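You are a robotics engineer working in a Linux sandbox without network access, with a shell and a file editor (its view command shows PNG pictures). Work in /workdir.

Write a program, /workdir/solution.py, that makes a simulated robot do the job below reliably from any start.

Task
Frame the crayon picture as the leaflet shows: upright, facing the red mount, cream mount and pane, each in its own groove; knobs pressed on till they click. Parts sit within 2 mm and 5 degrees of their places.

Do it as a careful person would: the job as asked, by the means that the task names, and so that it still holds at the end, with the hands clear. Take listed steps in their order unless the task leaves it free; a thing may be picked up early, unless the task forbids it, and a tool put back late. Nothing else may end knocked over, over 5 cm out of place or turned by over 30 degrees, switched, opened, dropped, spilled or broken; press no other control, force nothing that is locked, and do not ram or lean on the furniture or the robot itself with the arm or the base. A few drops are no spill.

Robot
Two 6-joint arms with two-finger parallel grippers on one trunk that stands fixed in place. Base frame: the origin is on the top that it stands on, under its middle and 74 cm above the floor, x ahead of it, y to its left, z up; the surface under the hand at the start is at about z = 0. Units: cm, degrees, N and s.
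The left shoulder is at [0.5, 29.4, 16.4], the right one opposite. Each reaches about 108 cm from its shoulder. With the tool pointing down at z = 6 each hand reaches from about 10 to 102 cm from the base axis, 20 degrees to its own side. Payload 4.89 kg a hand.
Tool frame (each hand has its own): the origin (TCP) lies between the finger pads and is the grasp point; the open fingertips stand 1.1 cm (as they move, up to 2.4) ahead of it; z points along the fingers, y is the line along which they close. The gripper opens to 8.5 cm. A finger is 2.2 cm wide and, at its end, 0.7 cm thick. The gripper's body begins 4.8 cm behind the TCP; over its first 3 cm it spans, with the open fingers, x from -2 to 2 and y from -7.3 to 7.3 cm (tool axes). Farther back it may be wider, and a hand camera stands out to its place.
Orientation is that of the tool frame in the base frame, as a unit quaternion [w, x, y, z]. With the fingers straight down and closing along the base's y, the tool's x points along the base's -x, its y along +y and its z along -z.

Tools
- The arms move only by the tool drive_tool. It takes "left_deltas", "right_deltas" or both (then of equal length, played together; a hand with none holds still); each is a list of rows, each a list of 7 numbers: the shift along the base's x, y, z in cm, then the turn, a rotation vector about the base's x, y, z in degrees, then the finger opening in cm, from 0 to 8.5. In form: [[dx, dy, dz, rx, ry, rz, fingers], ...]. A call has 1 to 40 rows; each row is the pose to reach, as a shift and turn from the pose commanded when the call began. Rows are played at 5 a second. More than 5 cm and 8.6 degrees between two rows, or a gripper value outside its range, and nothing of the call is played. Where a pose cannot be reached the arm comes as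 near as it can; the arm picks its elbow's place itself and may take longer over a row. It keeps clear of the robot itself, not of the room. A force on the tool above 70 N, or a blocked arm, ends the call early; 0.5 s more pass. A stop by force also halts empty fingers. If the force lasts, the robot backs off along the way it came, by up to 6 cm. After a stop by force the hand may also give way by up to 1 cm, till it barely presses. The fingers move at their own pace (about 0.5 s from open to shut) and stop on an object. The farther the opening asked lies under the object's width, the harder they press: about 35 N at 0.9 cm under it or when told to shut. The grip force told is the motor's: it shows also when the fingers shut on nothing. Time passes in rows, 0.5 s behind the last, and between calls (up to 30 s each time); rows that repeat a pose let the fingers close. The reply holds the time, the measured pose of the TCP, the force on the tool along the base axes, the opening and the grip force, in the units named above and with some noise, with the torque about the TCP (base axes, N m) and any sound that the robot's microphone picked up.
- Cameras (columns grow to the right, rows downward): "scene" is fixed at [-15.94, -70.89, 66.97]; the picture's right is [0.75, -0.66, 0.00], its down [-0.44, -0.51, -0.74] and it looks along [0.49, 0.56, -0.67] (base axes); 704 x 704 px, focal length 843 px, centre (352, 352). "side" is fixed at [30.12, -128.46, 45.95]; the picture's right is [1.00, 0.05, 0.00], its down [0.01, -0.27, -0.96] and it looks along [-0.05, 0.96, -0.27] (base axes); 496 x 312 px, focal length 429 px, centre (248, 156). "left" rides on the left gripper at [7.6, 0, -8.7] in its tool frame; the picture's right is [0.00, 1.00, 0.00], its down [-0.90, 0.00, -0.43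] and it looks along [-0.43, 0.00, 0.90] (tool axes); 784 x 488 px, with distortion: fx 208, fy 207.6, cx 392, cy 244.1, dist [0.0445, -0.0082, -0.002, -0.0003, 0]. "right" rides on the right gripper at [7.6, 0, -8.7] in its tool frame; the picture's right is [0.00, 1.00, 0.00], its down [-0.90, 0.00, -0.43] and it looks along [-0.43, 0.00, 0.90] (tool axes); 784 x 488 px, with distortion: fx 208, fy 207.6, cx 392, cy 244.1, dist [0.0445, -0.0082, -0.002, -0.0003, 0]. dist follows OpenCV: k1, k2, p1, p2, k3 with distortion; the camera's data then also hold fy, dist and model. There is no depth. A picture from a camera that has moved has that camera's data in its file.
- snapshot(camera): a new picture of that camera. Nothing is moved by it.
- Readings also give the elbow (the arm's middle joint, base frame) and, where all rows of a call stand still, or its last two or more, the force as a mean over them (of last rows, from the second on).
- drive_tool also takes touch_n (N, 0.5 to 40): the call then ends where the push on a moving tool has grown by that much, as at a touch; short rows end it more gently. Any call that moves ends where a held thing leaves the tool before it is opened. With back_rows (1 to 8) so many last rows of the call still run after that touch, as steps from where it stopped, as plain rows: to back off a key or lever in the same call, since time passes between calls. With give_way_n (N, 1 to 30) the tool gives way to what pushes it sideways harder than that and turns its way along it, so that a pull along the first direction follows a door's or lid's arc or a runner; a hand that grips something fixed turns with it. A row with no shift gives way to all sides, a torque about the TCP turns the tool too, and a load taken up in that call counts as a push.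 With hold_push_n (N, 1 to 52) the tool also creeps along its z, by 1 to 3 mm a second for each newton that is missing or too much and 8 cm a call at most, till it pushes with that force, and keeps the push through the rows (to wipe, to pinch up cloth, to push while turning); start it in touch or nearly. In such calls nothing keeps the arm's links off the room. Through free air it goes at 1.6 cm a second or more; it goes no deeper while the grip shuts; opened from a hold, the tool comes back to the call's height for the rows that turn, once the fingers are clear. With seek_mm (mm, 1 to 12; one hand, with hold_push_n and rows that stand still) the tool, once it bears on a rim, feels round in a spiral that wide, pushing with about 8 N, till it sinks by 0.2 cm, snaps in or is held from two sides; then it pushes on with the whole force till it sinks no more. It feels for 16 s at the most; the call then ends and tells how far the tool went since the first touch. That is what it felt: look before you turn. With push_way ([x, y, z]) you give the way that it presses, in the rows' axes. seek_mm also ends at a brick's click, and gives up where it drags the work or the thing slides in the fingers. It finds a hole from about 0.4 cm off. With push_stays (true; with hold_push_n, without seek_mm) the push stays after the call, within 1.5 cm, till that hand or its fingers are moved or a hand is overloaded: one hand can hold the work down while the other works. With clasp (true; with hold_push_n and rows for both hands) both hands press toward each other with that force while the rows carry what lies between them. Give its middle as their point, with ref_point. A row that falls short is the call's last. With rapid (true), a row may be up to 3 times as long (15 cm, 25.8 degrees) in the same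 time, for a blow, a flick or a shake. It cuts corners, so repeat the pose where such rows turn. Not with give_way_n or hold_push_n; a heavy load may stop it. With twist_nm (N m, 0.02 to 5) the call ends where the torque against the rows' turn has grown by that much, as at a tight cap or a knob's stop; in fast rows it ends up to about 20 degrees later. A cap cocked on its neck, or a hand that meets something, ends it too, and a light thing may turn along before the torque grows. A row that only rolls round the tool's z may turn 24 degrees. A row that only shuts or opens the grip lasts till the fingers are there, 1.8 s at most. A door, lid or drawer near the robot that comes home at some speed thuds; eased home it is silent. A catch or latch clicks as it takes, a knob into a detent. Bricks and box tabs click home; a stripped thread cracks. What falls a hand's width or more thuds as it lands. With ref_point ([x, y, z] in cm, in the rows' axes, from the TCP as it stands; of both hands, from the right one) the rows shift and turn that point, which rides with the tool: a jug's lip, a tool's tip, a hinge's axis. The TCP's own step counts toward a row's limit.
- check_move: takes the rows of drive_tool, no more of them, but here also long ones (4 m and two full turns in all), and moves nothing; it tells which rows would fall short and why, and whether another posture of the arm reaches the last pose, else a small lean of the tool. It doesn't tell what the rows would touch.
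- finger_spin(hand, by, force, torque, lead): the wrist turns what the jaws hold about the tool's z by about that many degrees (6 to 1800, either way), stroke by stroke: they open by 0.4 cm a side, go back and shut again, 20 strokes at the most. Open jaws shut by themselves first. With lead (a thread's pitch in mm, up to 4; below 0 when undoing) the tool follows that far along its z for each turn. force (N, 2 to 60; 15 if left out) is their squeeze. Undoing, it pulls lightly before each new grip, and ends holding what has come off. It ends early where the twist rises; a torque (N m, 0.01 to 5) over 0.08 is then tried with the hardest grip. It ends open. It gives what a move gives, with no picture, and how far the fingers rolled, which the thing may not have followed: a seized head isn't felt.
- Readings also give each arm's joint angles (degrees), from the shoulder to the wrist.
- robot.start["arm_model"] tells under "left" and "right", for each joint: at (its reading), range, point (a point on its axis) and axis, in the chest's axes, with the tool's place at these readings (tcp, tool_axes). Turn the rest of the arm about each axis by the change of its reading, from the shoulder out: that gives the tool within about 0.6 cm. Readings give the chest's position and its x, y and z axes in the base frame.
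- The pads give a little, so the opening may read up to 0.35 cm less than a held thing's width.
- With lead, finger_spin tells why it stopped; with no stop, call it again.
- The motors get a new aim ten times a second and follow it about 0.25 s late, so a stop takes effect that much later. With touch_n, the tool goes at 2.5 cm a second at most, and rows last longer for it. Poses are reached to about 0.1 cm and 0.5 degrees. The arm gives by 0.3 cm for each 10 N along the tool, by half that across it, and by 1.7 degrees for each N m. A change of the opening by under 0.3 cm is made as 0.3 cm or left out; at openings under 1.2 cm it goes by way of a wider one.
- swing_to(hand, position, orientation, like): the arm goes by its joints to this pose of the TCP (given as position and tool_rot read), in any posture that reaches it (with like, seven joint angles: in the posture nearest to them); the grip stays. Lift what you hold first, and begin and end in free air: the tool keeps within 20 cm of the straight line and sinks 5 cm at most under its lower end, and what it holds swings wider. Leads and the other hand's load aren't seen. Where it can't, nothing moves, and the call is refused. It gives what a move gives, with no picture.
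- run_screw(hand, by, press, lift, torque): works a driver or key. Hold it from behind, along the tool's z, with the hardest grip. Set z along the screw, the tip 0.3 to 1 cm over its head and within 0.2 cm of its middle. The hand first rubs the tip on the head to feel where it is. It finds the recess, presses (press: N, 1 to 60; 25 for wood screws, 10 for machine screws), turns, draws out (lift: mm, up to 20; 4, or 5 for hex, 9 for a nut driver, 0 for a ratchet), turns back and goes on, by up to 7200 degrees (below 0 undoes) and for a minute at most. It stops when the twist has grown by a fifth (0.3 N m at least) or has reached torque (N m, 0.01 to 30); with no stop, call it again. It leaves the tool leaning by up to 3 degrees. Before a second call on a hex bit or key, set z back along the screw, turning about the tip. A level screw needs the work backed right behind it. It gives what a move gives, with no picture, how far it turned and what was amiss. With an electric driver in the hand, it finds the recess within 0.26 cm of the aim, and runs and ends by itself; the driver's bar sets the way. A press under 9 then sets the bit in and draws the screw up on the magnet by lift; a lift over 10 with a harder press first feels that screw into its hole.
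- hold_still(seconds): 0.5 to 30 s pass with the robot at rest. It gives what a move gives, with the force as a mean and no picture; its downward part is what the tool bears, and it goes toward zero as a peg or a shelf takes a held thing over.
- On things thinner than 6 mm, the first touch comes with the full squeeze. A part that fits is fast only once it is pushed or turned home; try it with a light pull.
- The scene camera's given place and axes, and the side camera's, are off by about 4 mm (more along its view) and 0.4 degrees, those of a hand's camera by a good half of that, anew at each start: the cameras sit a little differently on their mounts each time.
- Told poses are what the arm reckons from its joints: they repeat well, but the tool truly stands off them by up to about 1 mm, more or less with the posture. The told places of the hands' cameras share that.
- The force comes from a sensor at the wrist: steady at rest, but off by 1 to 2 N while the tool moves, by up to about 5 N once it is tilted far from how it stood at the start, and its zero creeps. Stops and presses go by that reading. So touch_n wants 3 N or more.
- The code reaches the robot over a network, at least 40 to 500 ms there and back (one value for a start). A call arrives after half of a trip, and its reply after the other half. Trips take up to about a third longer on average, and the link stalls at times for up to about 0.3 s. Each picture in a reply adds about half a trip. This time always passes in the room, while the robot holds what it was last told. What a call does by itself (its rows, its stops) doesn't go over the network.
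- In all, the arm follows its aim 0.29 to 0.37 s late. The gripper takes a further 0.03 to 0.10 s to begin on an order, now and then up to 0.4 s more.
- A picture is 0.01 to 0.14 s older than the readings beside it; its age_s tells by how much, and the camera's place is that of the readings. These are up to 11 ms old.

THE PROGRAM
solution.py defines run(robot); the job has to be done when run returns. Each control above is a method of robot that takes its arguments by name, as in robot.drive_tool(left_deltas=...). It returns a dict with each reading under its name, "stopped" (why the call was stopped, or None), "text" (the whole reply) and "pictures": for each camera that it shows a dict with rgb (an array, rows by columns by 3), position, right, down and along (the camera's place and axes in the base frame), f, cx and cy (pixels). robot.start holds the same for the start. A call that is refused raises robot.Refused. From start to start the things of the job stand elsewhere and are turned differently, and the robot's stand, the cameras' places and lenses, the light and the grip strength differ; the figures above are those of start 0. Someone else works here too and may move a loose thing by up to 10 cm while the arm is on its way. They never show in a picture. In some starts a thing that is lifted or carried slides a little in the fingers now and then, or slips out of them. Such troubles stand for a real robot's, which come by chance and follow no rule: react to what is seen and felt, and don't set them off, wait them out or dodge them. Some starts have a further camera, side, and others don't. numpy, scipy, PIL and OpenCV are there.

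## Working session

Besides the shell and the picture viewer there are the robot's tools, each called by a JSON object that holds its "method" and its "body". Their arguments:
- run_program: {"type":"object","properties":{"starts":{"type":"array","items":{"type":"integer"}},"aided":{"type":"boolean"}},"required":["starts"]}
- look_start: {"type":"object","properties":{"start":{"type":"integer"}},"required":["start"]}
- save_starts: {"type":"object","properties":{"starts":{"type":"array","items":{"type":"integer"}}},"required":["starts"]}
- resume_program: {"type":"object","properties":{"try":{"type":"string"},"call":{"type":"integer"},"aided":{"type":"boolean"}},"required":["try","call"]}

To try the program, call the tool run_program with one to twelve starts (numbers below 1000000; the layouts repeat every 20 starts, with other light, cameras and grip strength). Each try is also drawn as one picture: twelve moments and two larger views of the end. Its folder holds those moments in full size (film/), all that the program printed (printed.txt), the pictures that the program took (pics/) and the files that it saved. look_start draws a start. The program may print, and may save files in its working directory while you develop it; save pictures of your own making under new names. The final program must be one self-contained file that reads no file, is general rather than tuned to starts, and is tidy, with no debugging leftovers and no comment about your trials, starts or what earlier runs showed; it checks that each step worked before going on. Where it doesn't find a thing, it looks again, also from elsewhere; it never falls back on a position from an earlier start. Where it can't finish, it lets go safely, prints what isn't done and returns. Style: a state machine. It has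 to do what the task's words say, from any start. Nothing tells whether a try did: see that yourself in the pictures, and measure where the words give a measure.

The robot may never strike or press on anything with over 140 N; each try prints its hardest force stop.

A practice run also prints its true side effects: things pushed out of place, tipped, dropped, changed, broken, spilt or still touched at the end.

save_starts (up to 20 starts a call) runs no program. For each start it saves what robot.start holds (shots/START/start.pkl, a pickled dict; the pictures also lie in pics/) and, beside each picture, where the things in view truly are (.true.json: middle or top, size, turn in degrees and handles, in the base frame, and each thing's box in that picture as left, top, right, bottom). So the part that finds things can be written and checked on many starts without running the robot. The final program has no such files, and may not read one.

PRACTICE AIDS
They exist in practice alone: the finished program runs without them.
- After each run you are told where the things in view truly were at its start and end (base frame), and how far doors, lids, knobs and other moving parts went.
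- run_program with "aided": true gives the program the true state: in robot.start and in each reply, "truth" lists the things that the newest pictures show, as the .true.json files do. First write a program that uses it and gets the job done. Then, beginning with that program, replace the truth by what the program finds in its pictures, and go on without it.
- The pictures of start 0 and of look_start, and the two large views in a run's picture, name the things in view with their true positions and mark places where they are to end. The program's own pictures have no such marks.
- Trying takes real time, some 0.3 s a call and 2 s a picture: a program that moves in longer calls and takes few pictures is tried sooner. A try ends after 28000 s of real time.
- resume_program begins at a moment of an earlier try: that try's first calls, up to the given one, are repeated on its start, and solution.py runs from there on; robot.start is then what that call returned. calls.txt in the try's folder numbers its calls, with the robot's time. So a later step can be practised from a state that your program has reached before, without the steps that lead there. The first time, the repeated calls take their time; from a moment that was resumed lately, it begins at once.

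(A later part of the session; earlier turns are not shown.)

```bash
cd /workdir && cat src/i_job.py
```

```text
# --------------------------------------------------------------------------
# The job
# --------------------------------------------------------------------------

FOOT_SIGMA, FOOT_SPREAD = (0.3, 0.3, 0.08, 0.05, 0.05, 0.7), (0.7, 0.7, 0, 0, 0, 2)
FOOT_STEPS = ((0, 0), (0, 0.2), (0, -0.2), (0.2, 0), (-0.2, 0))
SEATED_SIGMA = (0.05, 0.05, 0.03, 0.15, 0.15, 0.5)
CRADLED = {"post": ((0.2, 0.2, 0.05, 0.3, 0.3, 2), (0.5, 0.5, 0, 0, 0, 5)),
           "rail": ((0.3, 0.2, 0.05, 0, 0.1, 1), (0.8, 0.5, 0, 0, 0, 3)),
           "knob": ((0.3, 0.3, 0.03, 0, 0, 0), (0.8, 0.8, 0, 0, 0, 0)),
           **dict.fromkeys(SHEETS, ((0.1, 0.1, 0.03, 2, 0, 0.7), (0, 0.3, 0, 4, 0, 1.5)))}
SHOWINGS = [(x, y, z, yaw) for z in (36, 42) for x, y in ((38, 6), (32, 12), (44, 10)) for yaw in (90, -90, 45)]
PROUD = {"knob": (0.4, 0.4, 1.5, 20, 20, 1), "rail": (0.4, 0.4, 2.1, 8, 6, 2)}  # on the pegs, but not home
DITHERS = ((0, 0, 0), (0, 0, 0), (0, 0.1, 0), (0, -0.1, 0), (0, 0, 0.6), (0, 0, -0.6), (0.1, 0, 0), (-0.1, 0, 0))
HEAVIEST = 3.0  # N; more than any one part weighs
EMPTY = 0.07  # the widest that fingers read when they are shut on nothing
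MOST_ATTEMPTS = 14

State = Enum("State", "SURVEY CALIBRATE IDENTIFY PLAN APPROACH GRASP CARRY ALIGN INSERT RELEASE PRESS VERIFY "
                      "RECOVER SEARCH EXAMINE SET_DOWN HAND_OVER SLIDE SCOOP UNLOAD INSPECT RETIRE DONE")
ENDING = (State.UNLOAD, State.INSPECT, State.RETIRE, State.DONE)


class Job:
    """The state machine: each state is a method that returns the next state."""

    def __init__(self, robot):
        self.rig = Rig(robot)
        self.scout = Scout(self.rig)
        self.frame = self.planner = self.part = self.hand = self.move = self.origin = self.trouble = None
        self.spin, self.aside, self.width, self.clicks, self.attempts, self.misses = 0, 0.0, 0.0, 0, 0, 0
        self.ready, self.faults = False, []

    def run(self):
        state = State.SURVEY
        while state is not State.DONE:
            try:
                state = getattr(self, state.name.lower())()
            except (Trouble, self.rig.robot.Refused) as trouble:
                print(f"{state.name.lower()}: {trouble}")
                self.trouble, self.attempts = trouble, self.attempts + 1
                if state in ENDING:
                    self.faults.append(str(trouble))
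                state = State(state.value + 1) if state in ENDING else State.RECOVER
            if self.attempts >= MOST_ATTEMPTS and state not in ENDING:
                state = State.UNLOAD
        self.faults += [f"the {name} is not put in" for name in ORDER[len(self.frame.parts) if self.frame else 0:]]
        print("Not done: " + "; ".join(self.faults) if self.faults else "The picture is framed.")

    # The part in hand

    def handling(self):
        return HANDLING[self.part.name]

    def seat(self):
        return self.frame.foot.pose @ self.frame.seat(self.spin)

    def tool_over_seat(self, height, off=(0, 0, 0)):
        """The tool's pose that has the held part at a height over its seat, or off that by x, y and a turn."""
        return self.seat() @ flat(*off[:2], height, off[2]) @ inverse(self.part.pose)

    def height(self):
        return self.rig.tool(self.hand)[2, 3] - self.tool_over_seat(0)[2, 3]

    def shut_on(self, hand, width):
        """Shut the fingers on something of that width, and open them again if they find anything else."""
        rig, opening = self.rig, self.rig.grips[hand]
        rig.set_grip(hand, max(width + 0.5, 1.2))
        rig.set_grip(hand, 0)
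        if not self.holds(hand, width):
            rig.set_grip(hand, opening)
            rig.back_off(hand, 4, touch_n=15)
            raise Trouble(f"the fingers did not get the {self.part.name}")

    def take(self, pose, width):
        """Take the part, which is at a pose in the room."""
        self.origin, pose = pose, inverse(self.rig.tool(self.hand)) @ pose
        self.shut_on(self.hand, width)
        self.part.pose, self.part.parent, self.width = pose, self.hand, width
        self.part.pose = between_pads(self.part)

    def holds(self, hand, width):
        return max(width - 0.6, EMPTY) < self.rig.opening(hand) < width + 0.25

    def check_hold(self):
        if not self.holds(self.hand, self.width):
            raise Trouble(f"the {self.part.name} has slipped from the fingers")

    def let_go(self, opening):
        self.part.pose, self.part.parent = self.part.world(self.rig.tools()), None
        self.rig.set_grip(self.hand, opening)

    def lift_clear(self):
        """Lift the held part straight up till it is free of everything."""
        rig, hand = self.rig, self.hand
        load = place_spheres(self.part.world(rig.tools()), self.part.shape.spheres())
        load = with_sag(load, rig.posture(hand).pads)
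        height = next((h for h in np.arange(0, 18, 0.5) if rig.room(load + (0, 0, h, 0)) > 0), 18)
        if rig.lift(hand, height, 0.5, touch_n=15):
            raise Trouble(f"the {self.part.name} did not come along")
        self.check_hold()

    def both_views(self):
        views = [self.rig.look(hand) for hand in (self.hand, OTHER[self.hand])]
        views[1].offset.expect(2 * POSTURE_ERROR)
        return views

    # Finding everything

    def survey(self):
        self.scout.survey()
        self.frame = Frame(self.rig.things[0])
        self.planner = Planner(self.rig, self.frame)
        return State.CALIBRATE

    def calibrate(self):
        for hand in HANDS[::-1]:
            self.scout.calibrate(hand, self.frame.foot)
        return State.IDENTIFY

    def identify(self):
        self.rig.park("right")
        self.scout.name_sheets([thing for thing in self.rig.things if thing.name in SHEETS])
        self.ready, self.attempts = True, 0
        return State.PLAN

    # Taking a part

    def plan(self):
        """Choose the next part, and how to get hold of it."""
        name = self.frame.wanted()
        if name is None:
            return State.INSPECT
        parts = [thing for thing in self.rig.things if thing.name == name and thing not in self.frame.parts]
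        parts = [part for part in parts if part.parent is None] or parts
        self.part, self.clicks = parts[0], self.rig.clicks
        move = self.planner.pick(parts, ROOM_MARGIN) or self.planner.pick(parts, ROOM_MARGIN / 4)
        if move := move or name == "knob" and self.planner.pick_anyhow(self.part):
            self.move, self.hand, self.part = move, move.hand, move.part
            return State.APPROACH
        for reaches in ((1.6, 1.2), (0.9,)) if name in SHEETS else ():
            if move := self.planner.scoop(self.part, self.part.world(), reaches):
                self.move, self.hand = move, move.hand
                return State.SCOOP
            if 1.6 in reaches and (move := self.planner.slide(self.part)):
                self.move, self.hand = move, move[0]
                return State.SLIDE
        self.attempts += 3
        raise Trouble(f"there is no clear grasp for the {name}")

    def approach(self):
        """Come down around the part, looking at it on the way."""
        rig, hand, part, grasp, opening = self.rig, self.hand, self.part, self.move.grasp, self.move.opening

        def goal(back=0.0):
            return self.scout.upright(part) @ grasp.pose @ shift(z=-back)

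        seats = [self.frame.foot.pose @ self.frame.seat(spin) @ grasp.pose for spin in self.handling().spins[:2]]
        rig.park(OTHER[hand], [rig.posture(hand, tool) for tool in [goal()] + seats])
        back = next((back for back in np.arange(3, 13.5, 0.5) if rig.clearance(hand, goal(back), opening) > 0.6), 13.5)
        rig.reach(hand, [goal(back)], opening)
        views = [rig.look(hand)]
        sigma, spread = CRADLED[part.name] if part.parent else (telling(part, FREE_SIGMA / 4), None)
        if part.parent:
            self.scout.track(part.parent, views, 0.5 * LEVEL + TURNED, LEVEL + 2 * TURNED, least=0.55)
        self.scout.track(part, views, sigma, spread, least=0.3)
        rig.straight(hand, goal(back))
        self.planner.tried.append(goal())
        touched = rig.straight(hand, goal(), 0.5, touch_n=5)
        if touched and not within(rig.tool(hand), goal(), 0.4, 3):
            raise Trouble(f"the fingers met something at the {part.name}")
        if touched:
            rig.back_off(hand, 0.15)
            return State.GRASP
        views[0].offset.expect(POSTURE_ERROR / 3)
        views.append(rig.look(hand))
        part.expect(sigma)
        refine([part], views, rig.things)
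        if support(part, views, rig.things) < 0.25:
            raise Lost(part)
        rig.settle(hand, goal())
        return State.GRASP

    def grasp(self):
        """Take the part, and make sure that nothing else comes up with it."""
        rig, hand, known = self.rig, self.hand, self.part.parent or self.part.name != "picture"
        empty, start = rig.resting_force(hand), rig.tool(hand)
        self.take(self.scout.upright(self.part), self.move.grasp.width)
        stopped = rig.lift(hand, 2.0, 0.4, touch_n=15)
        weight = (empty - rig.resting_force(hand))[2]
        self.check_hold()
        if stopped or weight > HEAVIEST:
            rig.straight(hand, start, 0.2, touch_n=15)
            self.let_go(self.move.opening)
            raise Trouble(f"the {self.part.name} does not come free")
        self.lift_clear()
        self.planner.tried.clear()
        return State.CARRY if self.move.direct and known else State.EXAMINE

    # Putting it in

    def carry(self):
        """Bring the part over its seat, and the other hand's camera beside it."""
        rig, hand, handling = self.rig, self.hand, self.handling()
        fitting = self.planner.fitting(hand, self.part, Grasp(inverse(self.part.pose), self.width, 0))
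        if not fitting:
            self.attempts += 1
            return State.HAND_OVER if handling is SHEET else State.SET_DOWN
        self.spin = fitting[1]
        asides = both_ways(0, handling.aside)[::-1]
        self.aside = asides[rig.reach(hand, [self.tool_over_seat(handling.hover, (0, y, 0)) for y in asides])]
        self.check_hold()
        tools = [self.tool_over_seat(height) for height in np.linspace(0, handling.hover + 3, 4)] + [rig.tool(hand)]
        postures = [rig.posture(hand, tool, self.width + 2.4) for tool in tools]
        self.scout.glance(OTHER[hand])
        points = {"post": grid(0, 0, (1.6, 10)), "rail": grid((-10.6, 10.6), 0, (0, 5)),
                  "knob": grid(0, 0, (0, 5))}.get(self.part.name, grid((-9, 9), 0, (12, 20)))
        ways = grid((-0.8, 0.8), (-0.6, 0.6), 0.6) if handling is KNOB else grid(0, (-1, 1), 0.7)
        keep_off = np.vstack([rig.others(OTHER[hand])] + [np.vstack([p.spheres, p.pads]) for p in postures])
        points, ways = carry(self.seat(), points), ways @ self.seat()[:3, :3].T
        vantages = (pose for far in (20, 27, 36) for pose in rig.vantages(OTHER[hand], points, ways, far, keep_off))
        if not rig.travel_to_any(OTHER[hand], vantages):
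            rig.park(OTHER[hand], postures)
        return State.ALIGN

    def measure(self):
        """Fit the frame and the held part to a picture of each camera."""
        foot, views = self.frame.foot, self.both_views()
        self.scout.track_held(self.part, views)
        offset = views[1].offset  # the held part has just shown how the other camera stands to the holding hand
        sigma, offset.sigma = offset.sigma, np.zeros(6)
        self.scout.track(foot, views, FOOT_SIGMA, FOOT_SPREAD)
        offset.sigma = sigma
        near = [thing for thing in self.frame.parts if thing.name not in SHEETS]
        for thing in near:
            thing.expect(SEATED_SIGMA)
        fitted = [foot, self.part] + near

        def fit(index):
            refine(fitted, views, self.rig.things)
            shown = [support(thing, [view], self.rig.things, 0.5) for thing in fitted for view in views]
            return sum(shown) + 0.1 * (index == 0)

        best_start(foot, [foot.pose @ shift(*step) for step in FOOT_STEPS], views, fit, fitted[1:])
        for thing in near[:2]:
            if support(thing, views, self.rig.things, unseen=1) < (0.2 if self.part.name == "knob" else 0.4):
                raise Lost(thing)

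    def align(self):
        """Steer the part onto the line of its seat, and down that line to just short of its opening."""
        rig, hand, part, handling = self.rig, self.hand, self.part, self.handling()
        for _ in range(4):
            self.check_hold()
            self.measure()
            goal = self.tool_over_seat(handling.hover, (0, self.aside, 0))
            if within(rig.tool(hand) @ part.pose, goal @ part.pose, 0.4, 1.2):
                break
            if not self.planner.fitting(hand, part, Grasp(inverse(part.pose), self.width, 0)):
                return State.CARRY
            if rig.straight(hand, goal, 0.5, touch_n=6):
                raise Trouble(f"the {part.name} touched something over its seat")
        dither = DITHERS[self.misses % len(DITHERS)]
        if self.aside and rig.straight(hand, self.tool_over_seat(handling.hover, dither), 0.5, touch_n=4):
            raise Trouble(f"the {part.name} touched something over its seat")
        rig.settle(hand, self.tool_over_seat(handling.hover, dither), part.pose[:3, 3])
        if rig.lower(hand, self.height() - handling.entry - 0.4, 0.25, 3):
            raise Trouble(f"the {part.name} touched something on its way down")
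        rig.settle(hand, self.tool_over_seat(handling.entry + 0.4, dither), part.pose[:3, 3])
        return State.INSERT

    def meets_no_rim(self):
        """Feel the way into the opening in short steps, with less force than turns the part in the fingers."""
        rig, hand = self.rig, self.hand
        free = rig.resting_force(hand)
        for depth in (0.05, 0.2, 0.35, 0.5):
            touched = rig.lower(hand, self.height() - self.handling().entry + depth, 0.08, 4)
            if touched or rig.resting_force(hand)[2] - free[2] > 2.0:
                return False
        return True

    def insert(self):
        rig, hand, handling = self.rig, self.hand, self.handling()
        self.misses += 1
        if handling is RAIL and not self.meets_no_rim():
            rig.lift(hand, handling.hover - self.height(), 0.4)
            self.attempts += 1
            return State.CARRY
        lowest = self.planner.release_height(self.tool_over_seat(0), self.width, self.part)
        lowest = handling.slack if lowest is None else lowest
        touched = rig.lower(hand, self.height() - handling.entry + 0.8, 0.08, handling.push)
        self.check_hold()
        if touched and handling is not SHEET and self.height() > handling.caught:
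            rig.drive(hand, [rig.tool(hand)] * 3, hold_push_n=handling.push, seek_mm=3, push_way=[0, 0, -1])
            touched = False
        if not touched and self.height() > lowest + 0.6:
            touched = rig.lower(hand, self.height() - lowest - 0.3, 0.3, handling.push)
        if not touched:
            rig.lower(hand, self.height() - (lowest or -0.3 - 0.045 * handling.push), 0.08, handling.push)
        self.check_hold()
        if self.height() > handling.caught:
            raise Trouble(f"the {self.part.name} did not go in")
        return State.RELEASE

    def release(self):
        rig, hand, part = self.rig, self.hand, self.part
        if self.height() > 1:
            self.scout.track(self.frame.foot, [rig.look(OTHER[hand])], FOOT_SIGMA, None)
        self.let_go(self.width + RELEASE_OPENING)
        top = carry(part.pose, part.shape.corners)[:, 2].max()
        part.pose, part.parent = self.frame.seat(self.spin), self.frame.foot
        rig.lift(hand, top - rig.posture(hand).pads[:, 2].min() + 3)
        return State.PRESS if part.name == "knob" else State.VERIFY

    def press(self):
        """Press a knob on till it clicks, or a sticking rail down at both ends."""
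        if self.part.name == "rail":
            for x in (-6.8, 6.8, -6.8):
                self.press_at((x, 0, RAIL_TOP + 2), (15, 25))
        else:
            self.press_at((0, 0, KNOB_TOP), (32, 42, 50))
        return State.VERIFY

    def clicked(self):
        return self.part.name == "knob" and self.rig.clicks > self.clicks

    def press_at(self, point, forces):
        """Press down with the shut fingertips under a point of the part, harder each time, till it clicks."""
        rig, hand, part = self.rig, self.hand, self.part
        over, yaw = carry(part.world(), point) + 3 * UP, split_pose(rig.tool(hand))[5]
        goals = [hand_pose(over, yaw + spin, lean) @ shift(z=-fingertip(0))
                 for lean in both_ways(0, 6, 12) for spin in both_ways(*range(0, 181, 30))]
        goals = (goal for goal in goals if self.planner.spare(hand, [goal, shift(z=-3) @ goal], 0, part) >= 0)
        rig.reach(hand, goals, 0)
        if not rig.lower(hand, over[2] - carry(part.world(), part.shape.corners)[:, 2].max() + 0.8, 0.2, 5):
            raise Lost(part)
        for force in forces:
            rig.drive(hand, [rig.tool(hand)] * 7, hold_push_n=force, push_way=[0, 0, -1])
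            if self.clicked():
                break
        rig.lift(hand, 6)

    def verify(self):
        """A knob that has clicked is home; any other part has to be seen in its place."""
        if self.clicked():
            return self.accept()
        part, views = self.part, self.both_views()
        self.scout.track(self.frame.foot, views, FOOT_SIGMA, FOOT_SPREAD)
        self.scout.track_seated(part, views)
        if not self.frame.fits(part):
            raise Trouble(f"the {part.name} is not in its place")
        return self.accept()

    def accept(self):
        part, foot = self.part, self.frame.foot
        part.pose, part.parent, part.pivot = inverse(foot.pose) @ part.world(), foot, np.eye(4)
        self.frame.parts.append(part)
        self.part, self.origin, self.spin, self.attempts, self.misses = None, None, 0, 0, 0
        return State.PLAN

    # After trouble

    def free_hands(self):
        """Draw the empty hands up out of the work."""
        rig = self.rig
        for hand in HANDS:
            if not rig.load(hand) and rig.tool(hand)[2, 3] < 30 and rig.room(rig.posture(hand).pads) < 2.5:
                rig.back_off(hand, 4, touch_n=15)
                rig.lift(hand, 6, 0.5, touch_n=15)

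    def recover(self):
        """Get the hands free of the work, and see whether one of them still has the part."""
        rig, part = self.rig, self.part
        held = part and part.parent in HANDS
        if held:
            rig.set_grip(self.hand, 0)
            self.width = rig.opening(self.hand)
            held = self.width > EMPTY and not rig.lift(self.hand, 1.5, 0.3, touch_n=20)
            if held:
                self.lift_clear()
            else:
                self.let_go(self.width + RELEASE_OPENING)
        self.free_hands()
        if not self.ready:
            return State.SURVEY
        if held and isinstance(self.trouble, Lost) and self.trouble.thing is not part:
            self.scout.relocate(self.scout.overview())
        if held and self.attempts % 5 == 4 and part.name not in SHEETS:
            return State.SET_DOWN
        return State.EXAMINE if held else State.SEARCH

    def search(self):
        """Look over the whole table again, and for the part that is due."""
        frame, part = self.frame, self.part
        views = self.scout.overview()
        self.scout.relocate(views)
        if part is None:
            return State.PLAN
        if self.clicked():
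            part.pose, part.parent = frame.seat(0), frame.foot
            return self.accept()
        if part.name != "knob" and self.scout.found_seated(part, self.seat(), views) and frame.fits(part):
            return self.accept()
        self.scout.find(part, views, [self.seat(), part.world() if self.origin is None else self.origin])
        if part.name != "knob" and frame.fits(part):
            return self.accept()
        if part.name in PROUD and np.all(np.abs(frame.misfit(part)) < PROUD[part.name]):
            part.pose, part.parent = frame.seat(0), frame.foot
            self.hand = "left" if part.world()[1, 3] > 0 else "right"
            self.rig.park(OTHER[self.hand])
            return State.PRESS
        return State.PLAN

    def examine(self):
        """Hold the part up to the other hand's camera, to see how it sits in the fingers."""
        rig, hand, part = self.rig, self.hand, self.part
        rig.park(OTHER[hand])
        goals = [hand_pose((x, SIDE[hand] * y, z), SIDE[hand] * yaw) for x, y, z, yaw in SHOWINGS]
        rig.reach(hand, goals[self.attempts % 3:])
        tool, views = rig.tool(hand), [rig.look(hand)]
        points = np.vstack([carry(tool @ part.pose, part.shape.corners), tool[:3, 3]])
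        for side in (1, -1):
            views += self.scout.look_at(OTHER[hand], points, [side * tool[:3, 1] - (0, 0.5 * SIDE[hand], 0)], 20)
        self.check_hold()
        self.scout.track_held(part, views, wide=True)
        if part.name == "picture":
            part.pose = max(flips(part), key=lambda pose: sky(Thing("picture", pose, hand), views))
        elif part.name in SHEETS + ("rail",):
            part.pose = min(flips(part), key=lambda pose: pose[2, 2])
        return State.CARRY

    def set_down(self):
        """Put the part on the table as upright as it goes, to take it anew."""
        rig, hand = self.rig, self.hand
        rig.park(OTHER[hand])
        goals = itertools.islice(self.planner.restings(hand, self.part, self.width), 20)
        rig.reach(hand, (shift(z=4) @ goal for goal in goals))
        rig.lower(hand, 6, 0.15, 4)
        self.let_go(self.width + 1.0)
        rig.back_off(hand, 6)
        self.attempts += 1
        return State.SEARCH

    def hand_over(self):
        """Give a sheet to the other hand, which takes it by its top edge."""
        rig, giver, taker, part = self.rig, self.hand, OTHER[self.hand], self.part
        for giving, grasp in itertools.islice(self.planner.meetings(giver, part), 6):
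            rig.park(taker, [rig.posture(giver, giving)])
            if rig.travel(giver, giving) and rig.travel(taker, giving @ part.pose @ grasp.pose @ shift(z=-9), 2.6):
                break
        else:
            raise Trouble(f"the hands cannot meet for the {part.name}")
        self.check_hold()
        views = self.both_views()
        self.scout.track_held(part, views)
        pose = views[1].tool(giver) @ part.pose
        goal = pose @ grasp.pose @ inverse(views[1].offset.pose)
        if rig.straight(taker, goal @ shift(z=-5)) or rig.straight(taker, goal, 0.5, touch_n=4):
            rig.back_off(taker, 6)
            raise Trouble(f"the {taker} hand met the {part.name} too soon")
        self.shut_on(taker, grasp.width)
        rig.set_grip(giver, 2.6)
        self.hand, part.parent, part.pose = taker, taker, inverse(grasp.pose)
        rig.back_off(giver, 8)
        rig.park(giver)
        return State.CARRY

    def slide(self):
        """Slide a flat sheet under the fingertips till it stands out over an edge."""
        rig, (hand, press, way) = self.rig, self.move
        rig.park(OTHER[hand], [rig.posture(hand, press)])
        rig.reach(hand, [shift(z=rise) @ press for rise in (2, 6, 12)], SLIDE_OPENING)
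        if not rig.straight(hand, shift(z=-0.6) @ press, 0.2, touch_n=4) or not within(rig.tool(hand), press, 0.5, 3):
            raise Lost(self.part)
        shares = np.r_[np.zeros(4), np.linspace(0, 1, int(np.linalg.norm(way) / 0.4) + 2)]
        poses = [shift(*way * share) @ rig.tool(hand) for share in shares]
        stopped = rig.drive(hand, poses, hold_push_n=5, push_way=[0, 0, -1])
        self.part.pose = shift(*(rig.tool(hand) - press)[:2, 3]) @ self.part.world()
        self.part.parent, self.attempts = None, self.attempts + 1
        rig.lift(hand, 8)
        if stopped:
            raise Trouble(f"the {self.part.name} did not slide")
        return State.SEARCH

    def scoop(self):
        """Slip a finger under the sheet's edge, raise it till it stands steep, and take it."""
        rig, hand, scoop = self.rig, self.hand, self.move
        rig.park(OTHER[hand], [rig.posture(hand, scoop.entry())])
        rig.reach(hand, [scoop.entry(back) for back in (4, 6, 9)], SCOOP_OPENING)
        rig.straight(hand, scoop.entry(3.5))
        touched = rig.straight(hand, scoop.entry(), 0.3, touch_n=4)
        if touched and not within(rig.tool(hand), scoop.entry(), 0.4, 3):
            raise Trouble(f"the fingers met something at the {self.part.name}")
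        angles, tools = zip(*scoop.arc(30))
        if rig.drive(hand, tools) or rig.straight(hand, scoop.tool(angles[-1], 0, 3.0), 0.4, touch_n=4):
            raise Trouble(f"the {self.part.name} did not rise")
        rig.straight(hand, scoop.tool(angles[-1], 0, 3.0, SCOOP_OPENING / 2 - 0.1))
        self.take(scoop.hinged(angles[-1]) @ inverse(scoop.edge) @ self.part.world(), 0.2)
        self.lift_clear()
        return State.EXAMINE

    # The end

    def unload(self):
        """Give up: put down what a hand still has."""
        if self.part and self.part.parent in HANDS:
            try:
                self.lift_clear()
                self.set_down()
            finally:
                if self.part.parent in HANDS:
                    self.rig.lower(self.hand, 45, 0.4, 4)
                    self.let_go(self.width + RELEASE_OPENING)
        return State.INSPECT

    def inspect(self):
        """Look at the frame from several sides, and note what is not in its place."""
        frame, scout = self.frame, self.scout
        self.free_hands()
        if not (frame and frame.parts):
            return State.RETIRE
        if self.rig.clicks < sum(part.name == "knob" for part in frame.parts):
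            self.faults.append("no click was heard from a knob")
        for hand in HANDS:
            self.rig.park(hand)
        views = scout.look_around(carry(frame.foot.pose, grid((-11, 11), 0, (2, 18.5))), 22, 3)
        scout.track(frame.foot, views, FOOT_SIGMA, FOOT_SPREAD)
        for index, part in enumerate(frame.parts):
            part.pivot, least = part.shape.centre, 0.15 if part.name in SHEETS else 0.35  # sheets hide each other
            if scout.fit(part, views, telling(part, SEAT_SIGMA)) < least or not frame.fits(part, index):
                self.faults.append(f"the {part.name} is not seen in its place")
        return State.RETIRE

    def retire(self):
        for hand in HANDS:
            self.rig.park(hand)
        return State.DONE


def run(robot):
    Job(robot).run()
```

```bash
cd /workdir && cat src/h_plan.py
```

```text
# --------------------------------------------------------------------------
# The frame, and how to take each part to it
# --------------------------------------------------------------------------

@dataclass
class Handling:
    """How one kind of part is put in. Heights count from the part's seat."""
    hover: float    # height at which it is measured and aimed
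    entry: float    # height at which it enters its opening
    caught: float   # height below which it is safely in its opening
    slack: float    # height from which it may be left to sink in
    push: float     # force that takes it in
    slant: float    # how far the fingers may be from upright
    spins: tuple    # turns of the part that come to the same
    aside: float = 0.0  # how far beside its seat it is measured, so as not to hide it


POST = Handling(5.2, SOCKET_DEPTH, 0.8, 0.2, 12, 62, (0,))
SHEET = Handling(17.0, POST_TOP - SOCKET_DEPTH - 0.05, 7.0, 6.0, 4, 50, (0, 180), 3.5)
RAIL = Handling(5.2, PEG_TOP - POST_TOP, 2.1, 0.8, 12, 45, (0, 180), 4.0)
KNOB = Handling(3.8, PEG_TOP - POST_TOP - RAIL_TOP, 0.8, 0.4, 10, 22, tuple(range(0, 360, 30)))
HANDLING = {"post": POST, "rail": RAIL, "knob": KNOB, **dict.fromkeys(SHEETS, SHEET)}

RELEASE_OPENING, SCOOP_OPENING, SLIDE_OPENING = 1.6, 3.0, 4.0
DETOUR_COST = 120


class Frame:
    """The foot with the parts that are in place, and where the next one belongs."""

    def __init__(self, foot):
        self.foot, self.parts = foot, []

    def wanted(self):
        return ORDER[len(self.parts)] if len(self.parts) < len(ORDER) else None

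    def picture_spin(self):
        """The turn of the picture on the foot; before it is in, the one that faces the robot."""
        if len(self.parts) > 2:
            return 0 if self.parts[2].pose[1, 1] > 0 else 180
        return 0 if self.foot.pose[0, 1] < 0 else 180

    def seat(self, spin, index=None):
        """The pose on the foot of the next part, or of the one with that place in the order."""
        index = len(self.parts) if index is None else index
        name = ORDER[index]
        if name == "post":
            return turn(z=180 * index) @ shift(-SOCKET_X, 0, FOOT_TOP - SOCKET_DEPTH)
        first, second = (post.pose for post in self.parts[:2])
        if name == "knob":
            return flat(*carry((first, second)[index % 2], (PEG_X, 0, POST_TOP + RAIL_TOP)), spin)
        front = np.cos(np.radians(spin if name == "picture" else self.picture_spin()))
        x, y = (PEG_X, 0) if name == "rail" else (0.4, front * GROOVES[SHEETS.index(name)])
        start, end = carry(first, (x, y, POST_TOP)), carry(second, (x, -y, POST_TOP))
        middle, yaw = (start + end) / 2, np.degrees(np.arctan2(*(end - start)[1::-1]))
        return flat(*middle[:2], middle[2] if name == "rail" else GROOVE_END, yaw + spin)

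    def misfit(self, part, index=None):
        """The six-vector from the nearest of its seats to a part."""
        offs = [gap(self.foot.pose @ self.seat(spin, index) @ part.shape.centre, part.world() @ part.shape.centre)
                for spin in HANDLING[part.name].spins]
        return min(offs, key=np.linalg.norm) * (1, 1, 1, 1, 1, part.name != "knob")

    def fits(self, part, index=None):
        off = self.misfit(part, index)
        return np.linalg.norm(off[:3]) < 0.25 and np.linalg.norm(off[3:]) < 5


@dataclass
class Grasp:
    pose: np.ndarray    # the tool in the part's axes
    width: float        # of the part between the pads
    cost: float


@dataclass
class Pick:
    hand: str
    part: Thing
    grasp: Grasp
    opening: float
    direct: bool        # whether the grasp also serves at the seat


def slant(tool):
    return 180 - tilt_of(tool)


def both_ways(*amounts):
    return sorted({sign * amount for amount in amounts for sign in (1, -1)}, key=abs)


def sheet_edges():
    """Places along a sheet's edges: their frames, with z outward, the sheet's length behind them and a cost."""
    for quarter, cost in ((0, 0), (90, 20), (180, 10), (270, 20)):
        length, half = (SHEET_TOP, SHEET_HALF) if quarter % 180 == 0 else (2 * SHEET_HALF, SHEET_TOP / 2)
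        for along in both_ways(0, 0.35 * half, 0.7 * half):
            yield shift(z=SHEET_TOP / 2) @ turn(y=quarter) @ shift(along, 0, length / 2), length, cost + 9 * abs(along)


def grasps(name):
    """The ways to hold a part. A side is a frame with z toward the hand and y along the closing line."""
    shape, centre, yaws, asides = SHAPES[name], SHAPES[name].centre, (0, 180), (0,)
    if name == "post":
        sides = [(shift(z=z) @ turn(z=yaw), width, cost + 4 * (11.6 - z))
                 for yaw, width, cost in ((0, 3.6, 0), (90, 2.0, 12)) for z in (11.6, 9, 6.5, 4, 2)]
        depths, leans = (1.0, 0.0), both_ways(*range(0, 61, 10), 75, 90, 110)
    elif name == "rail":
        sides = [(centre @ shift(x) @ turn(x=roll) @ shift(z=rise), width, 4 * abs(x)) for x in both_ways(0, 3, 6)
                 for roll, rise, width in ((0, 0, 3.6), (90, 1.1, RAIL_TOP), (-90, 1.1, RAIL_TOP))]
        depths, leans = (1.3, 0.5, 0.1), both_ways(0, 10, 20, 35)
    elif name == "knob":
        sides, yaws, asides = [(centre, 2.2, 0)], range(0, 360, 30), both_ways(0, 0.3)
        depths, leans = (0.72, 0.45, 0.25), both_ways(*range(0, 181, 10))
    else:
        sides = [(edge @ shift(z=-1), 0.2, cost) for edge, _, cost in sheet_edges()]
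        depths, leans = (2.2, 0.8), both_ways(0, 10, 20, 28, 35, 42)
    found = [Grasp(side @ hand_pose((0, 0, 0), yaw, lean) @ shift(x, 0, depth - fingertip(width)), width,
                   cost + 15 * (depths[0] - depth) + 10 * abs(x) + 0.5 * abs(lean) + 4 * (lean < 0))
             for (side, width, cost), yaw, x, depth, lean in itertools.product(sides, yaws, asides, depths, leans)]
    return [grasp for grasp in found if box_gap(PALM, inverse(grasp.pose), shape.bulk) > 0.3]


@dataclass
class Scoop:
    """A finger under the edge of a lying sheet, which it raises about the opposite edge."""
    hand: str
    edge: np.ndarray    # on the sheet's lower edge, x into the sheet and z out of its upper face
    length: float
    roll: float
    dip: float          # of the fingers into the sheet's plane
    reach: float        # of the finger under the sheet

    def hinged(self, angle):
        return self.edge @ about(shift(self.length), turn(y=angle))

    def tool(self, angle, dip, reach, play=0.0):
        finger = shift(reach - fingertip(SCOOP_OPENING), 0, SCOOP_OPENING / 2 - play) @ turn(y=90) @ turn(z=self.roll)
        return self.hinged(angle) @ turn(y=dip) @ finger

    def entry(self, back=0.0):
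        return self.tool(0, self.dip, self.reach - back, 0.2)

    def arc(self, steps):
        """The angles of the sheet and the tool's poses till the sheet stands steep, in line with the fingers."""
        last = max(70 + np.degrees(np.arcsin(self.edge[2, 0])), self.dip)
        return [(angle, self.tool(angle, self.dip * (1 - angle / last), self.reach))
                for angle in np.linspace(0, last, steps + 1)[1:]]


def far_cost(hand, pose):
    return 1.5 * np.clip(-SIDE[hand] * pose[1, 3], 0, 30)


class Planner:
    """Chooses moves that keep the hands clear of everything they are not meant to touch."""

    def __init__(self, rig, frame):
        self.rig, self.frame, self.tried = rig, frame, []
        self.roots = {OTHER[hand]: rig.posture(hand, parkings(hand)[0]).root[:8] for hand in HANDS}

    def spare(self, hand, tools, opening, part, margin=ROOM_MARGIN, load=None):
        """The least room at some tool poses, capped, and below 0 if one of them will not do."""
        rig, least = self.rig, 1.5
        for tool in tools:
            if rig.room(place_spheres(tool, pad_spheres(opening)), part) < 0.04:
                return -1.0
            least = min(least, rig.clearance(hand, tool, opening, self.roots[hand], load, part, margin))
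            if least < 0 or abs(rig.posture(hand, tool).roll) > 165:
                return -1.0
        return least

    def strain(self, hand, tool, room):
        return 6 * (1.5 - room) + abs(self.rig.posture(hand, tool).roll) / 60

    def release_height(self, tool, width, part):
        """How near its seat the hand can take a part and still open, or None if not near enough."""
        opening = width + RELEASE_OPENING
        spheres = np.vstack([pad_spheres(width), pad_spheres(opening), hand_spheres(opening) + (0, 0, 0, ROOM_MARGIN)])
        heights = np.arange(0, HANDLING[part.name].slack + 0.01, 0.2)

        def clear(height):
            return self.rig.room(place_spheres(shift(z=height) @ tool, spheres), part) > 0.05

        return next(filter(clear, heights)) if clear(heights[-1]) else None

    def fitting(self, hand, part, grasp):
        """The cost and spin of the best way to put a part in with a grasp, or None."""
        handling, frame, options = HANDLING[part.name], self.frame, []
        for spin in handling.spins if slant(grasp.pose) < handling.slant else ():
            tool = frame.foot.pose @ frame.seat(spin) @ grasp.pose
            height = self.release_height(tool, grasp.width, part)
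            if height is not None:
                room = self.spare(hand, [shift(z=h) @ tool for h in (height, handling.hover)],
                                  grasp.width + RELEASE_OPENING, part)
                if room >= 0:
                    unusual = part.name in SHEETS and spin != frame.picture_spin()
                    options.append((self.strain(hand, tool, room) + 2 * height + 12 * unusual, spin))
        return min(options, default=None)

    def staleness(self, tool):
        """A cost for a pose like those from which the part has been tried in vain."""
        return 40 * sum(within(pose, tool, 2.0, 25) for pose in self.tried)

    def liftable(self, hand, tool, grasp, part, margin):
        load = place_spheres(inverse(grasp.pose), part.shape.spheres())
        return self.spare(hand, [shift(z=rise) @ tool for rise in (3, 7)], grasp.width, part, margin, load) >= 0

    def shuts_freely(self, tool, width, opening, part):
        """Whether the fingers have play beside the part, and meet nothing else as they shut."""
        pads = np.vstack([pad_spheres(between) for between in np.arange(opening + 0.7, width, -1.0)])
        return self.rig.room(place_spheres(tool, np.vstack([pads, pad_spheres(width)])), part) > 0.04

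    def pick(self, parts, margin):
        """The best way to take one of the parts as it stands or lies, or None."""
        options, best, least = [], None, np.inf
        for part, grasp in itertools.product(parts, grasps(parts[0].name)):
            tool = part.world() @ grasp.pose
            if slant(tool) < 58 + 3 * tool[2, 3]:
                cost = grasp.cost + 0.5 * slant(tool) + 30 * abs(tool[2, 1])
                options += [(cost + far_cost(hand, tool), hand, part, grasp, tool) for hand in HANDS]
        for cost, hand, part, grasp, tool in sorted(options, key=lambda option: option[0]):
            if cost > least:
                break
            for play, cramp in ((2.4, 0), (1.1, 10), (0.6, 30)):
                opening = grasp.width + play
                room = self.spare(hand, [tool @ shift(z=-back) for back in (0, 1.5, 3, 6)], opening, part, margin)
                if room >= 0 and self.shuts_freely(tool, grasp.width, opening, part):
                    if not self.liftable(hand, tool, grasp, part, margin):
                        break
                    fitting = self.fitting(hand, part, grasp)
                    cost += cramp + self.strain(hand, tool, room) + self.staleness(tool)
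                    cost += fitting[0] if fitting else DETOUR_COST + 0.7 * slant(grasp.pose)
                    if cost < least:
                        best, least = Pick(hand, part, grasp, opening, bool(fitting)), cost
                    break
        return best

    def pick_anyhow(self, knob):
        """A way to take a lying knob out of a tight place, though not square across it, or None."""
        pose = knob.world()
        for yaw in both_ways(25, 50, 75) if tilt_of(pose) > 60 else ():
            knob.pose = about(rigid((pose @ knob.shape.centre)[:3, 3]), turn(z=yaw)) @ pose
            if pick := self.pick([knob], ROOM_MARGIN / 4):
                return pick
        return None

    def sweeps_clear(self, part, poses):
        """Whether a part can go through the poses, and into nothing deeper than at the first of them."""
        bulk = part.shape.bulk[0]
        for other in [(thing.world(), extent) for thing in self.rig.things if thing is not part
                      for extent in thing.shape.bulk]:
            allowed = max(overlap((poses[0], bulk), other), 0) + 0.12
            if any(overlap((pose, bulk), other) > allowed for pose in poses[:0:-1]):
                return False
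        return True

    def scoop(self, part, pose, reaches):
        """The best way to get a finger by one of the reaches under a sheet that lies at a pose, or None."""
        options = []
        for (place, length, cost), pitch in itertools.product(sheet_edges(), (40, 48, 58)):
            place = pose @ place
            inward, up = -place[:3, 2], place[:3, 1] * np.sign(place[2, 1])
            edge = rigid(place[:3, 3] - 0.1 * up, np.c_[inward, np.cross(up, inward), up])
            dip = max(pitch + np.degrees(np.arcsin(inward[2])), 0)
            for reach in reaches if dip < 60 and inward[2] > -0.8 and abs(edge[2, 1]) < 0.4 else ():
                probe = Scoop("left", edge, length, 90, dip, reach)
                if self.rig.room(place_spheres(probe.entry(), pad_spheres(SCOOP_OPENING)), part) > 0.15:
                    options += [(cost + dip - 25 * reach + far_cost(hand, edge),
                                 Scoop(hand, edge, length, roll, dip, reach)) for hand in HANDS for roll in (90, -90)]
                    break
        for _, scoop in sorted(options, key=lambda option: option[0]):
            angles, tools = zip(*scoop.arc(5))
            tools = [scoop.entry(back) for back in (0, 2, 4)] + list(tools)
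            raised = [scoop.hinged(angle) @ inverse(scoop.edge) @ pose for angle in (0,) + angles]
            if self.spare(scoop.hand, tools, SCOOP_OPENING, part, 0.2) >= 0 and self.sweeps_clear(part, raised):
                return scoop
        return None

    def presses(self, part):
        """Clear ways, best first, to set both fingertips on a flat sheet's rim: a hand, its pose and two spots."""
        options, leans = [], both_ways(0, 20, 35)
        for (place, _, cost), yaw, lean, hand in itertools.product(sheet_edges(), (90, -90), leans, HANDS):
            rim = part.world() @ place @ shift(z=-0.5)
            press = hand_pose(rim[:3, 3] + 0.1 * UP, yaw_of(rim) + yaw, lean)
            press = press @ shift(1.1 * np.sign(lean), 0, -fingertip(SLIDE_OPENING))
            spots = carry(rim, grid(both_ways(SLIDE_OPENING / 2 + 0.4), 0, 0))
            if self.spare(hand, [press, shift(z=4) @ press], SLIDE_OPENING, part) >= 0:
                options.append((cost / 3 + abs(lean) + far_cost(hand, press), hand, press, spots))
        return [option[1:] for option in sorted(options, key=lambda option: option[0])]

    def slide(self, part):
        """The hand, its pose on a flat sheet and the shortest shift that lets a finger under, or None."""
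        pose, centre = part.world(), carry(part.world() @ part.shape.centre, (0, 0, 0))

        def borne(point, inset):
            sphere = np.array([[*point[:2], centre[2] - 0.5, 0]])
            return all(self.rig.room(sphere + (x, y, 0, 0), part) < 0 for x, y, _ in grid(*[(-inset, inset)] * 2, 0))

        presses = self.presses(part) if abs(pose[2, 1]) > 0.995 and borne(centre, 0) else []
        for distance, bearing in itertools.product(np.arange(1.5, 20, 1.5), range(0, 360, 15)) if presses else ():
            way = carry(turn(z=yaw_of(pose) + bearing), (distance, 0, 0))
            moves = [shift(*way * share) for share in np.linspace(0, 1, int(distance / 2) + 2)]
            if (borne(centre + way, 1.5) and self.sweeps_clear(part, [move @ pose for move in moves])
                    and all(self.scoop(part, shift(*way * share) @ pose, [1.2]) for share in (1, 1 - 0.5 / distance))):
                for hand, press, spots in presses:
                    if (all(borne(spot, 0.3) for spot in np.vstack([spots, spots + way]))
                            and self.spare(hand, [move @ press for move in moves], SLIDE_OPENING, part) >= 0):
                        return hand, press, way
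        return None

    def meetings(self, hand, part):
        """Poses in the air at which the other hand can take a sheet, each with a grasp that serves at the seat."""
        rig, taker, chance, options = self.rig, OTHER[hand], np.random.default_rng(7), []
        fit = [grasp for grasp in grasps(part.name) if grasp.cost < 26 and self.fitting(taker, part, grasp)]
        for axes in Rotation.random(6000 if fit else 0, chance).as_matrix():
            pose = rigid(chance.uniform((28, -18, 24), (52, 18, 42)), axes) @ inverse(part.shape.centre)
            grasp = fit[chance.integers(len(fit))]
            slants = slant(pose @ inverse(part.pose)), slant(pose @ grasp.pose)
            if max(slants) < 100:
                options.append((sum(slants) + 3 * grasp.cost, pose @ inverse(part.pose), pose @ grasp.pose, grasp))
        load = place_spheres(part.pose, part.shape.spheres())
        for _, giving, taking, grasp in sorted(options, key=lambda option: option[0]):
            givers = [rig.posture(hand, giving @ shift(z=-back), 2.6) for back in (0, 5)]
            others = np.vstack([np.vstack([giver.spheres, giver.pads]) for giver in givers])
            if (all(giver.reached and abs(giver.roll) < 160 for giver in givers)
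                    and abs(rig.posture(taker, taking).roll) < 160
                    and all(rig.clearance(taker, taking @ shift(z=-back), 2.6, others) > 0.3 for back in (0, 9))
                    and all(rig.clearance(hand, giving @ shift(z=-back), 2.6, load=load) > 0.5 for back in (0, 5))):
                yield giving, grasp

    def open_above(self, part, pose):
        """Whether a hand could come at a part that lies at a pose well aslant from its top end, to right it."""
        top = carry(pose, (0, 0, part.shape.bulk[0][1, 2] - 0.8))
        tool = hand_pose((*top[:2], 1.5), np.degrees(np.arctan2(pose[1, 2], pose[0, 2])), 55)
        return any(self.spare(hand, [tool @ shift(z=-back) for back in (2, 8)], 4.6, part) >= 0 for hand in HANDS)

    def restings(self, hand, part, width):
        """Tool poses that set a held part on a free piece of the table: a sheet flat, the rest upright."""
        tool = hand_pose((0, 0, 0), 0)
        top = tool @ part.pose @ turn(x=90 * (part.name in SHEETS))
        axis = np.cross(top[:3, 2], UP)
        axis = axis / np.linalg.norm(axis) if np.linalg.norm(axis) > 0.01 else tool[:3, 1]
        tilt, spheres = tilt_of(top), place_spheres(part.pose, part.shape.spheres())
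        places = grid(np.arange(14, 56, 3), np.arange(-51, 52, 3), 4.6)
        places = [place for place in places if self.rig.room(np.array([[*place, 4.5]])) > 0]
        places.sort(key=lambda place: np.linalg.norm(place[:2] - (36, 16 * SIDE[hand])))
        for left in (0, 90) if part.name == "post" else range(0, 181, 10):
            tilted = turn(*axis * (tilt - left)) @ tool
            corners = carry(tilted @ part.pose, part.shape.corners)
            drop = max(corners[:, 2].min() - carry(tilted, pad_spheres(width)[:, :3])[:, 2].min() + 0.1, 0)
            tilted = shift(*-corners.mean(0)[:2], drop - corners[:, 2].min()) @ tilted
            feasible = abs(tilt - left) < 58 and drop < 0.45
            for place, yaw in itertools.product(places if feasible else (), range(0, 360, 45)):
                pose = flat(*place[:2], 0, yaw) @ tilted
                around = place_spheres(pose, spheres) * (1, 1, 0, 0) + (0, 0, 4.6, 4.5)
                if (self.rig.room(around) > 0 and (left < 45 or self.open_above(part, pose @ part.pose))
                        and self.spare(hand, [pose, pose @ shift(z=-4)], width + 1.0, part, 0.5) >= 0):
                    yield pose
```

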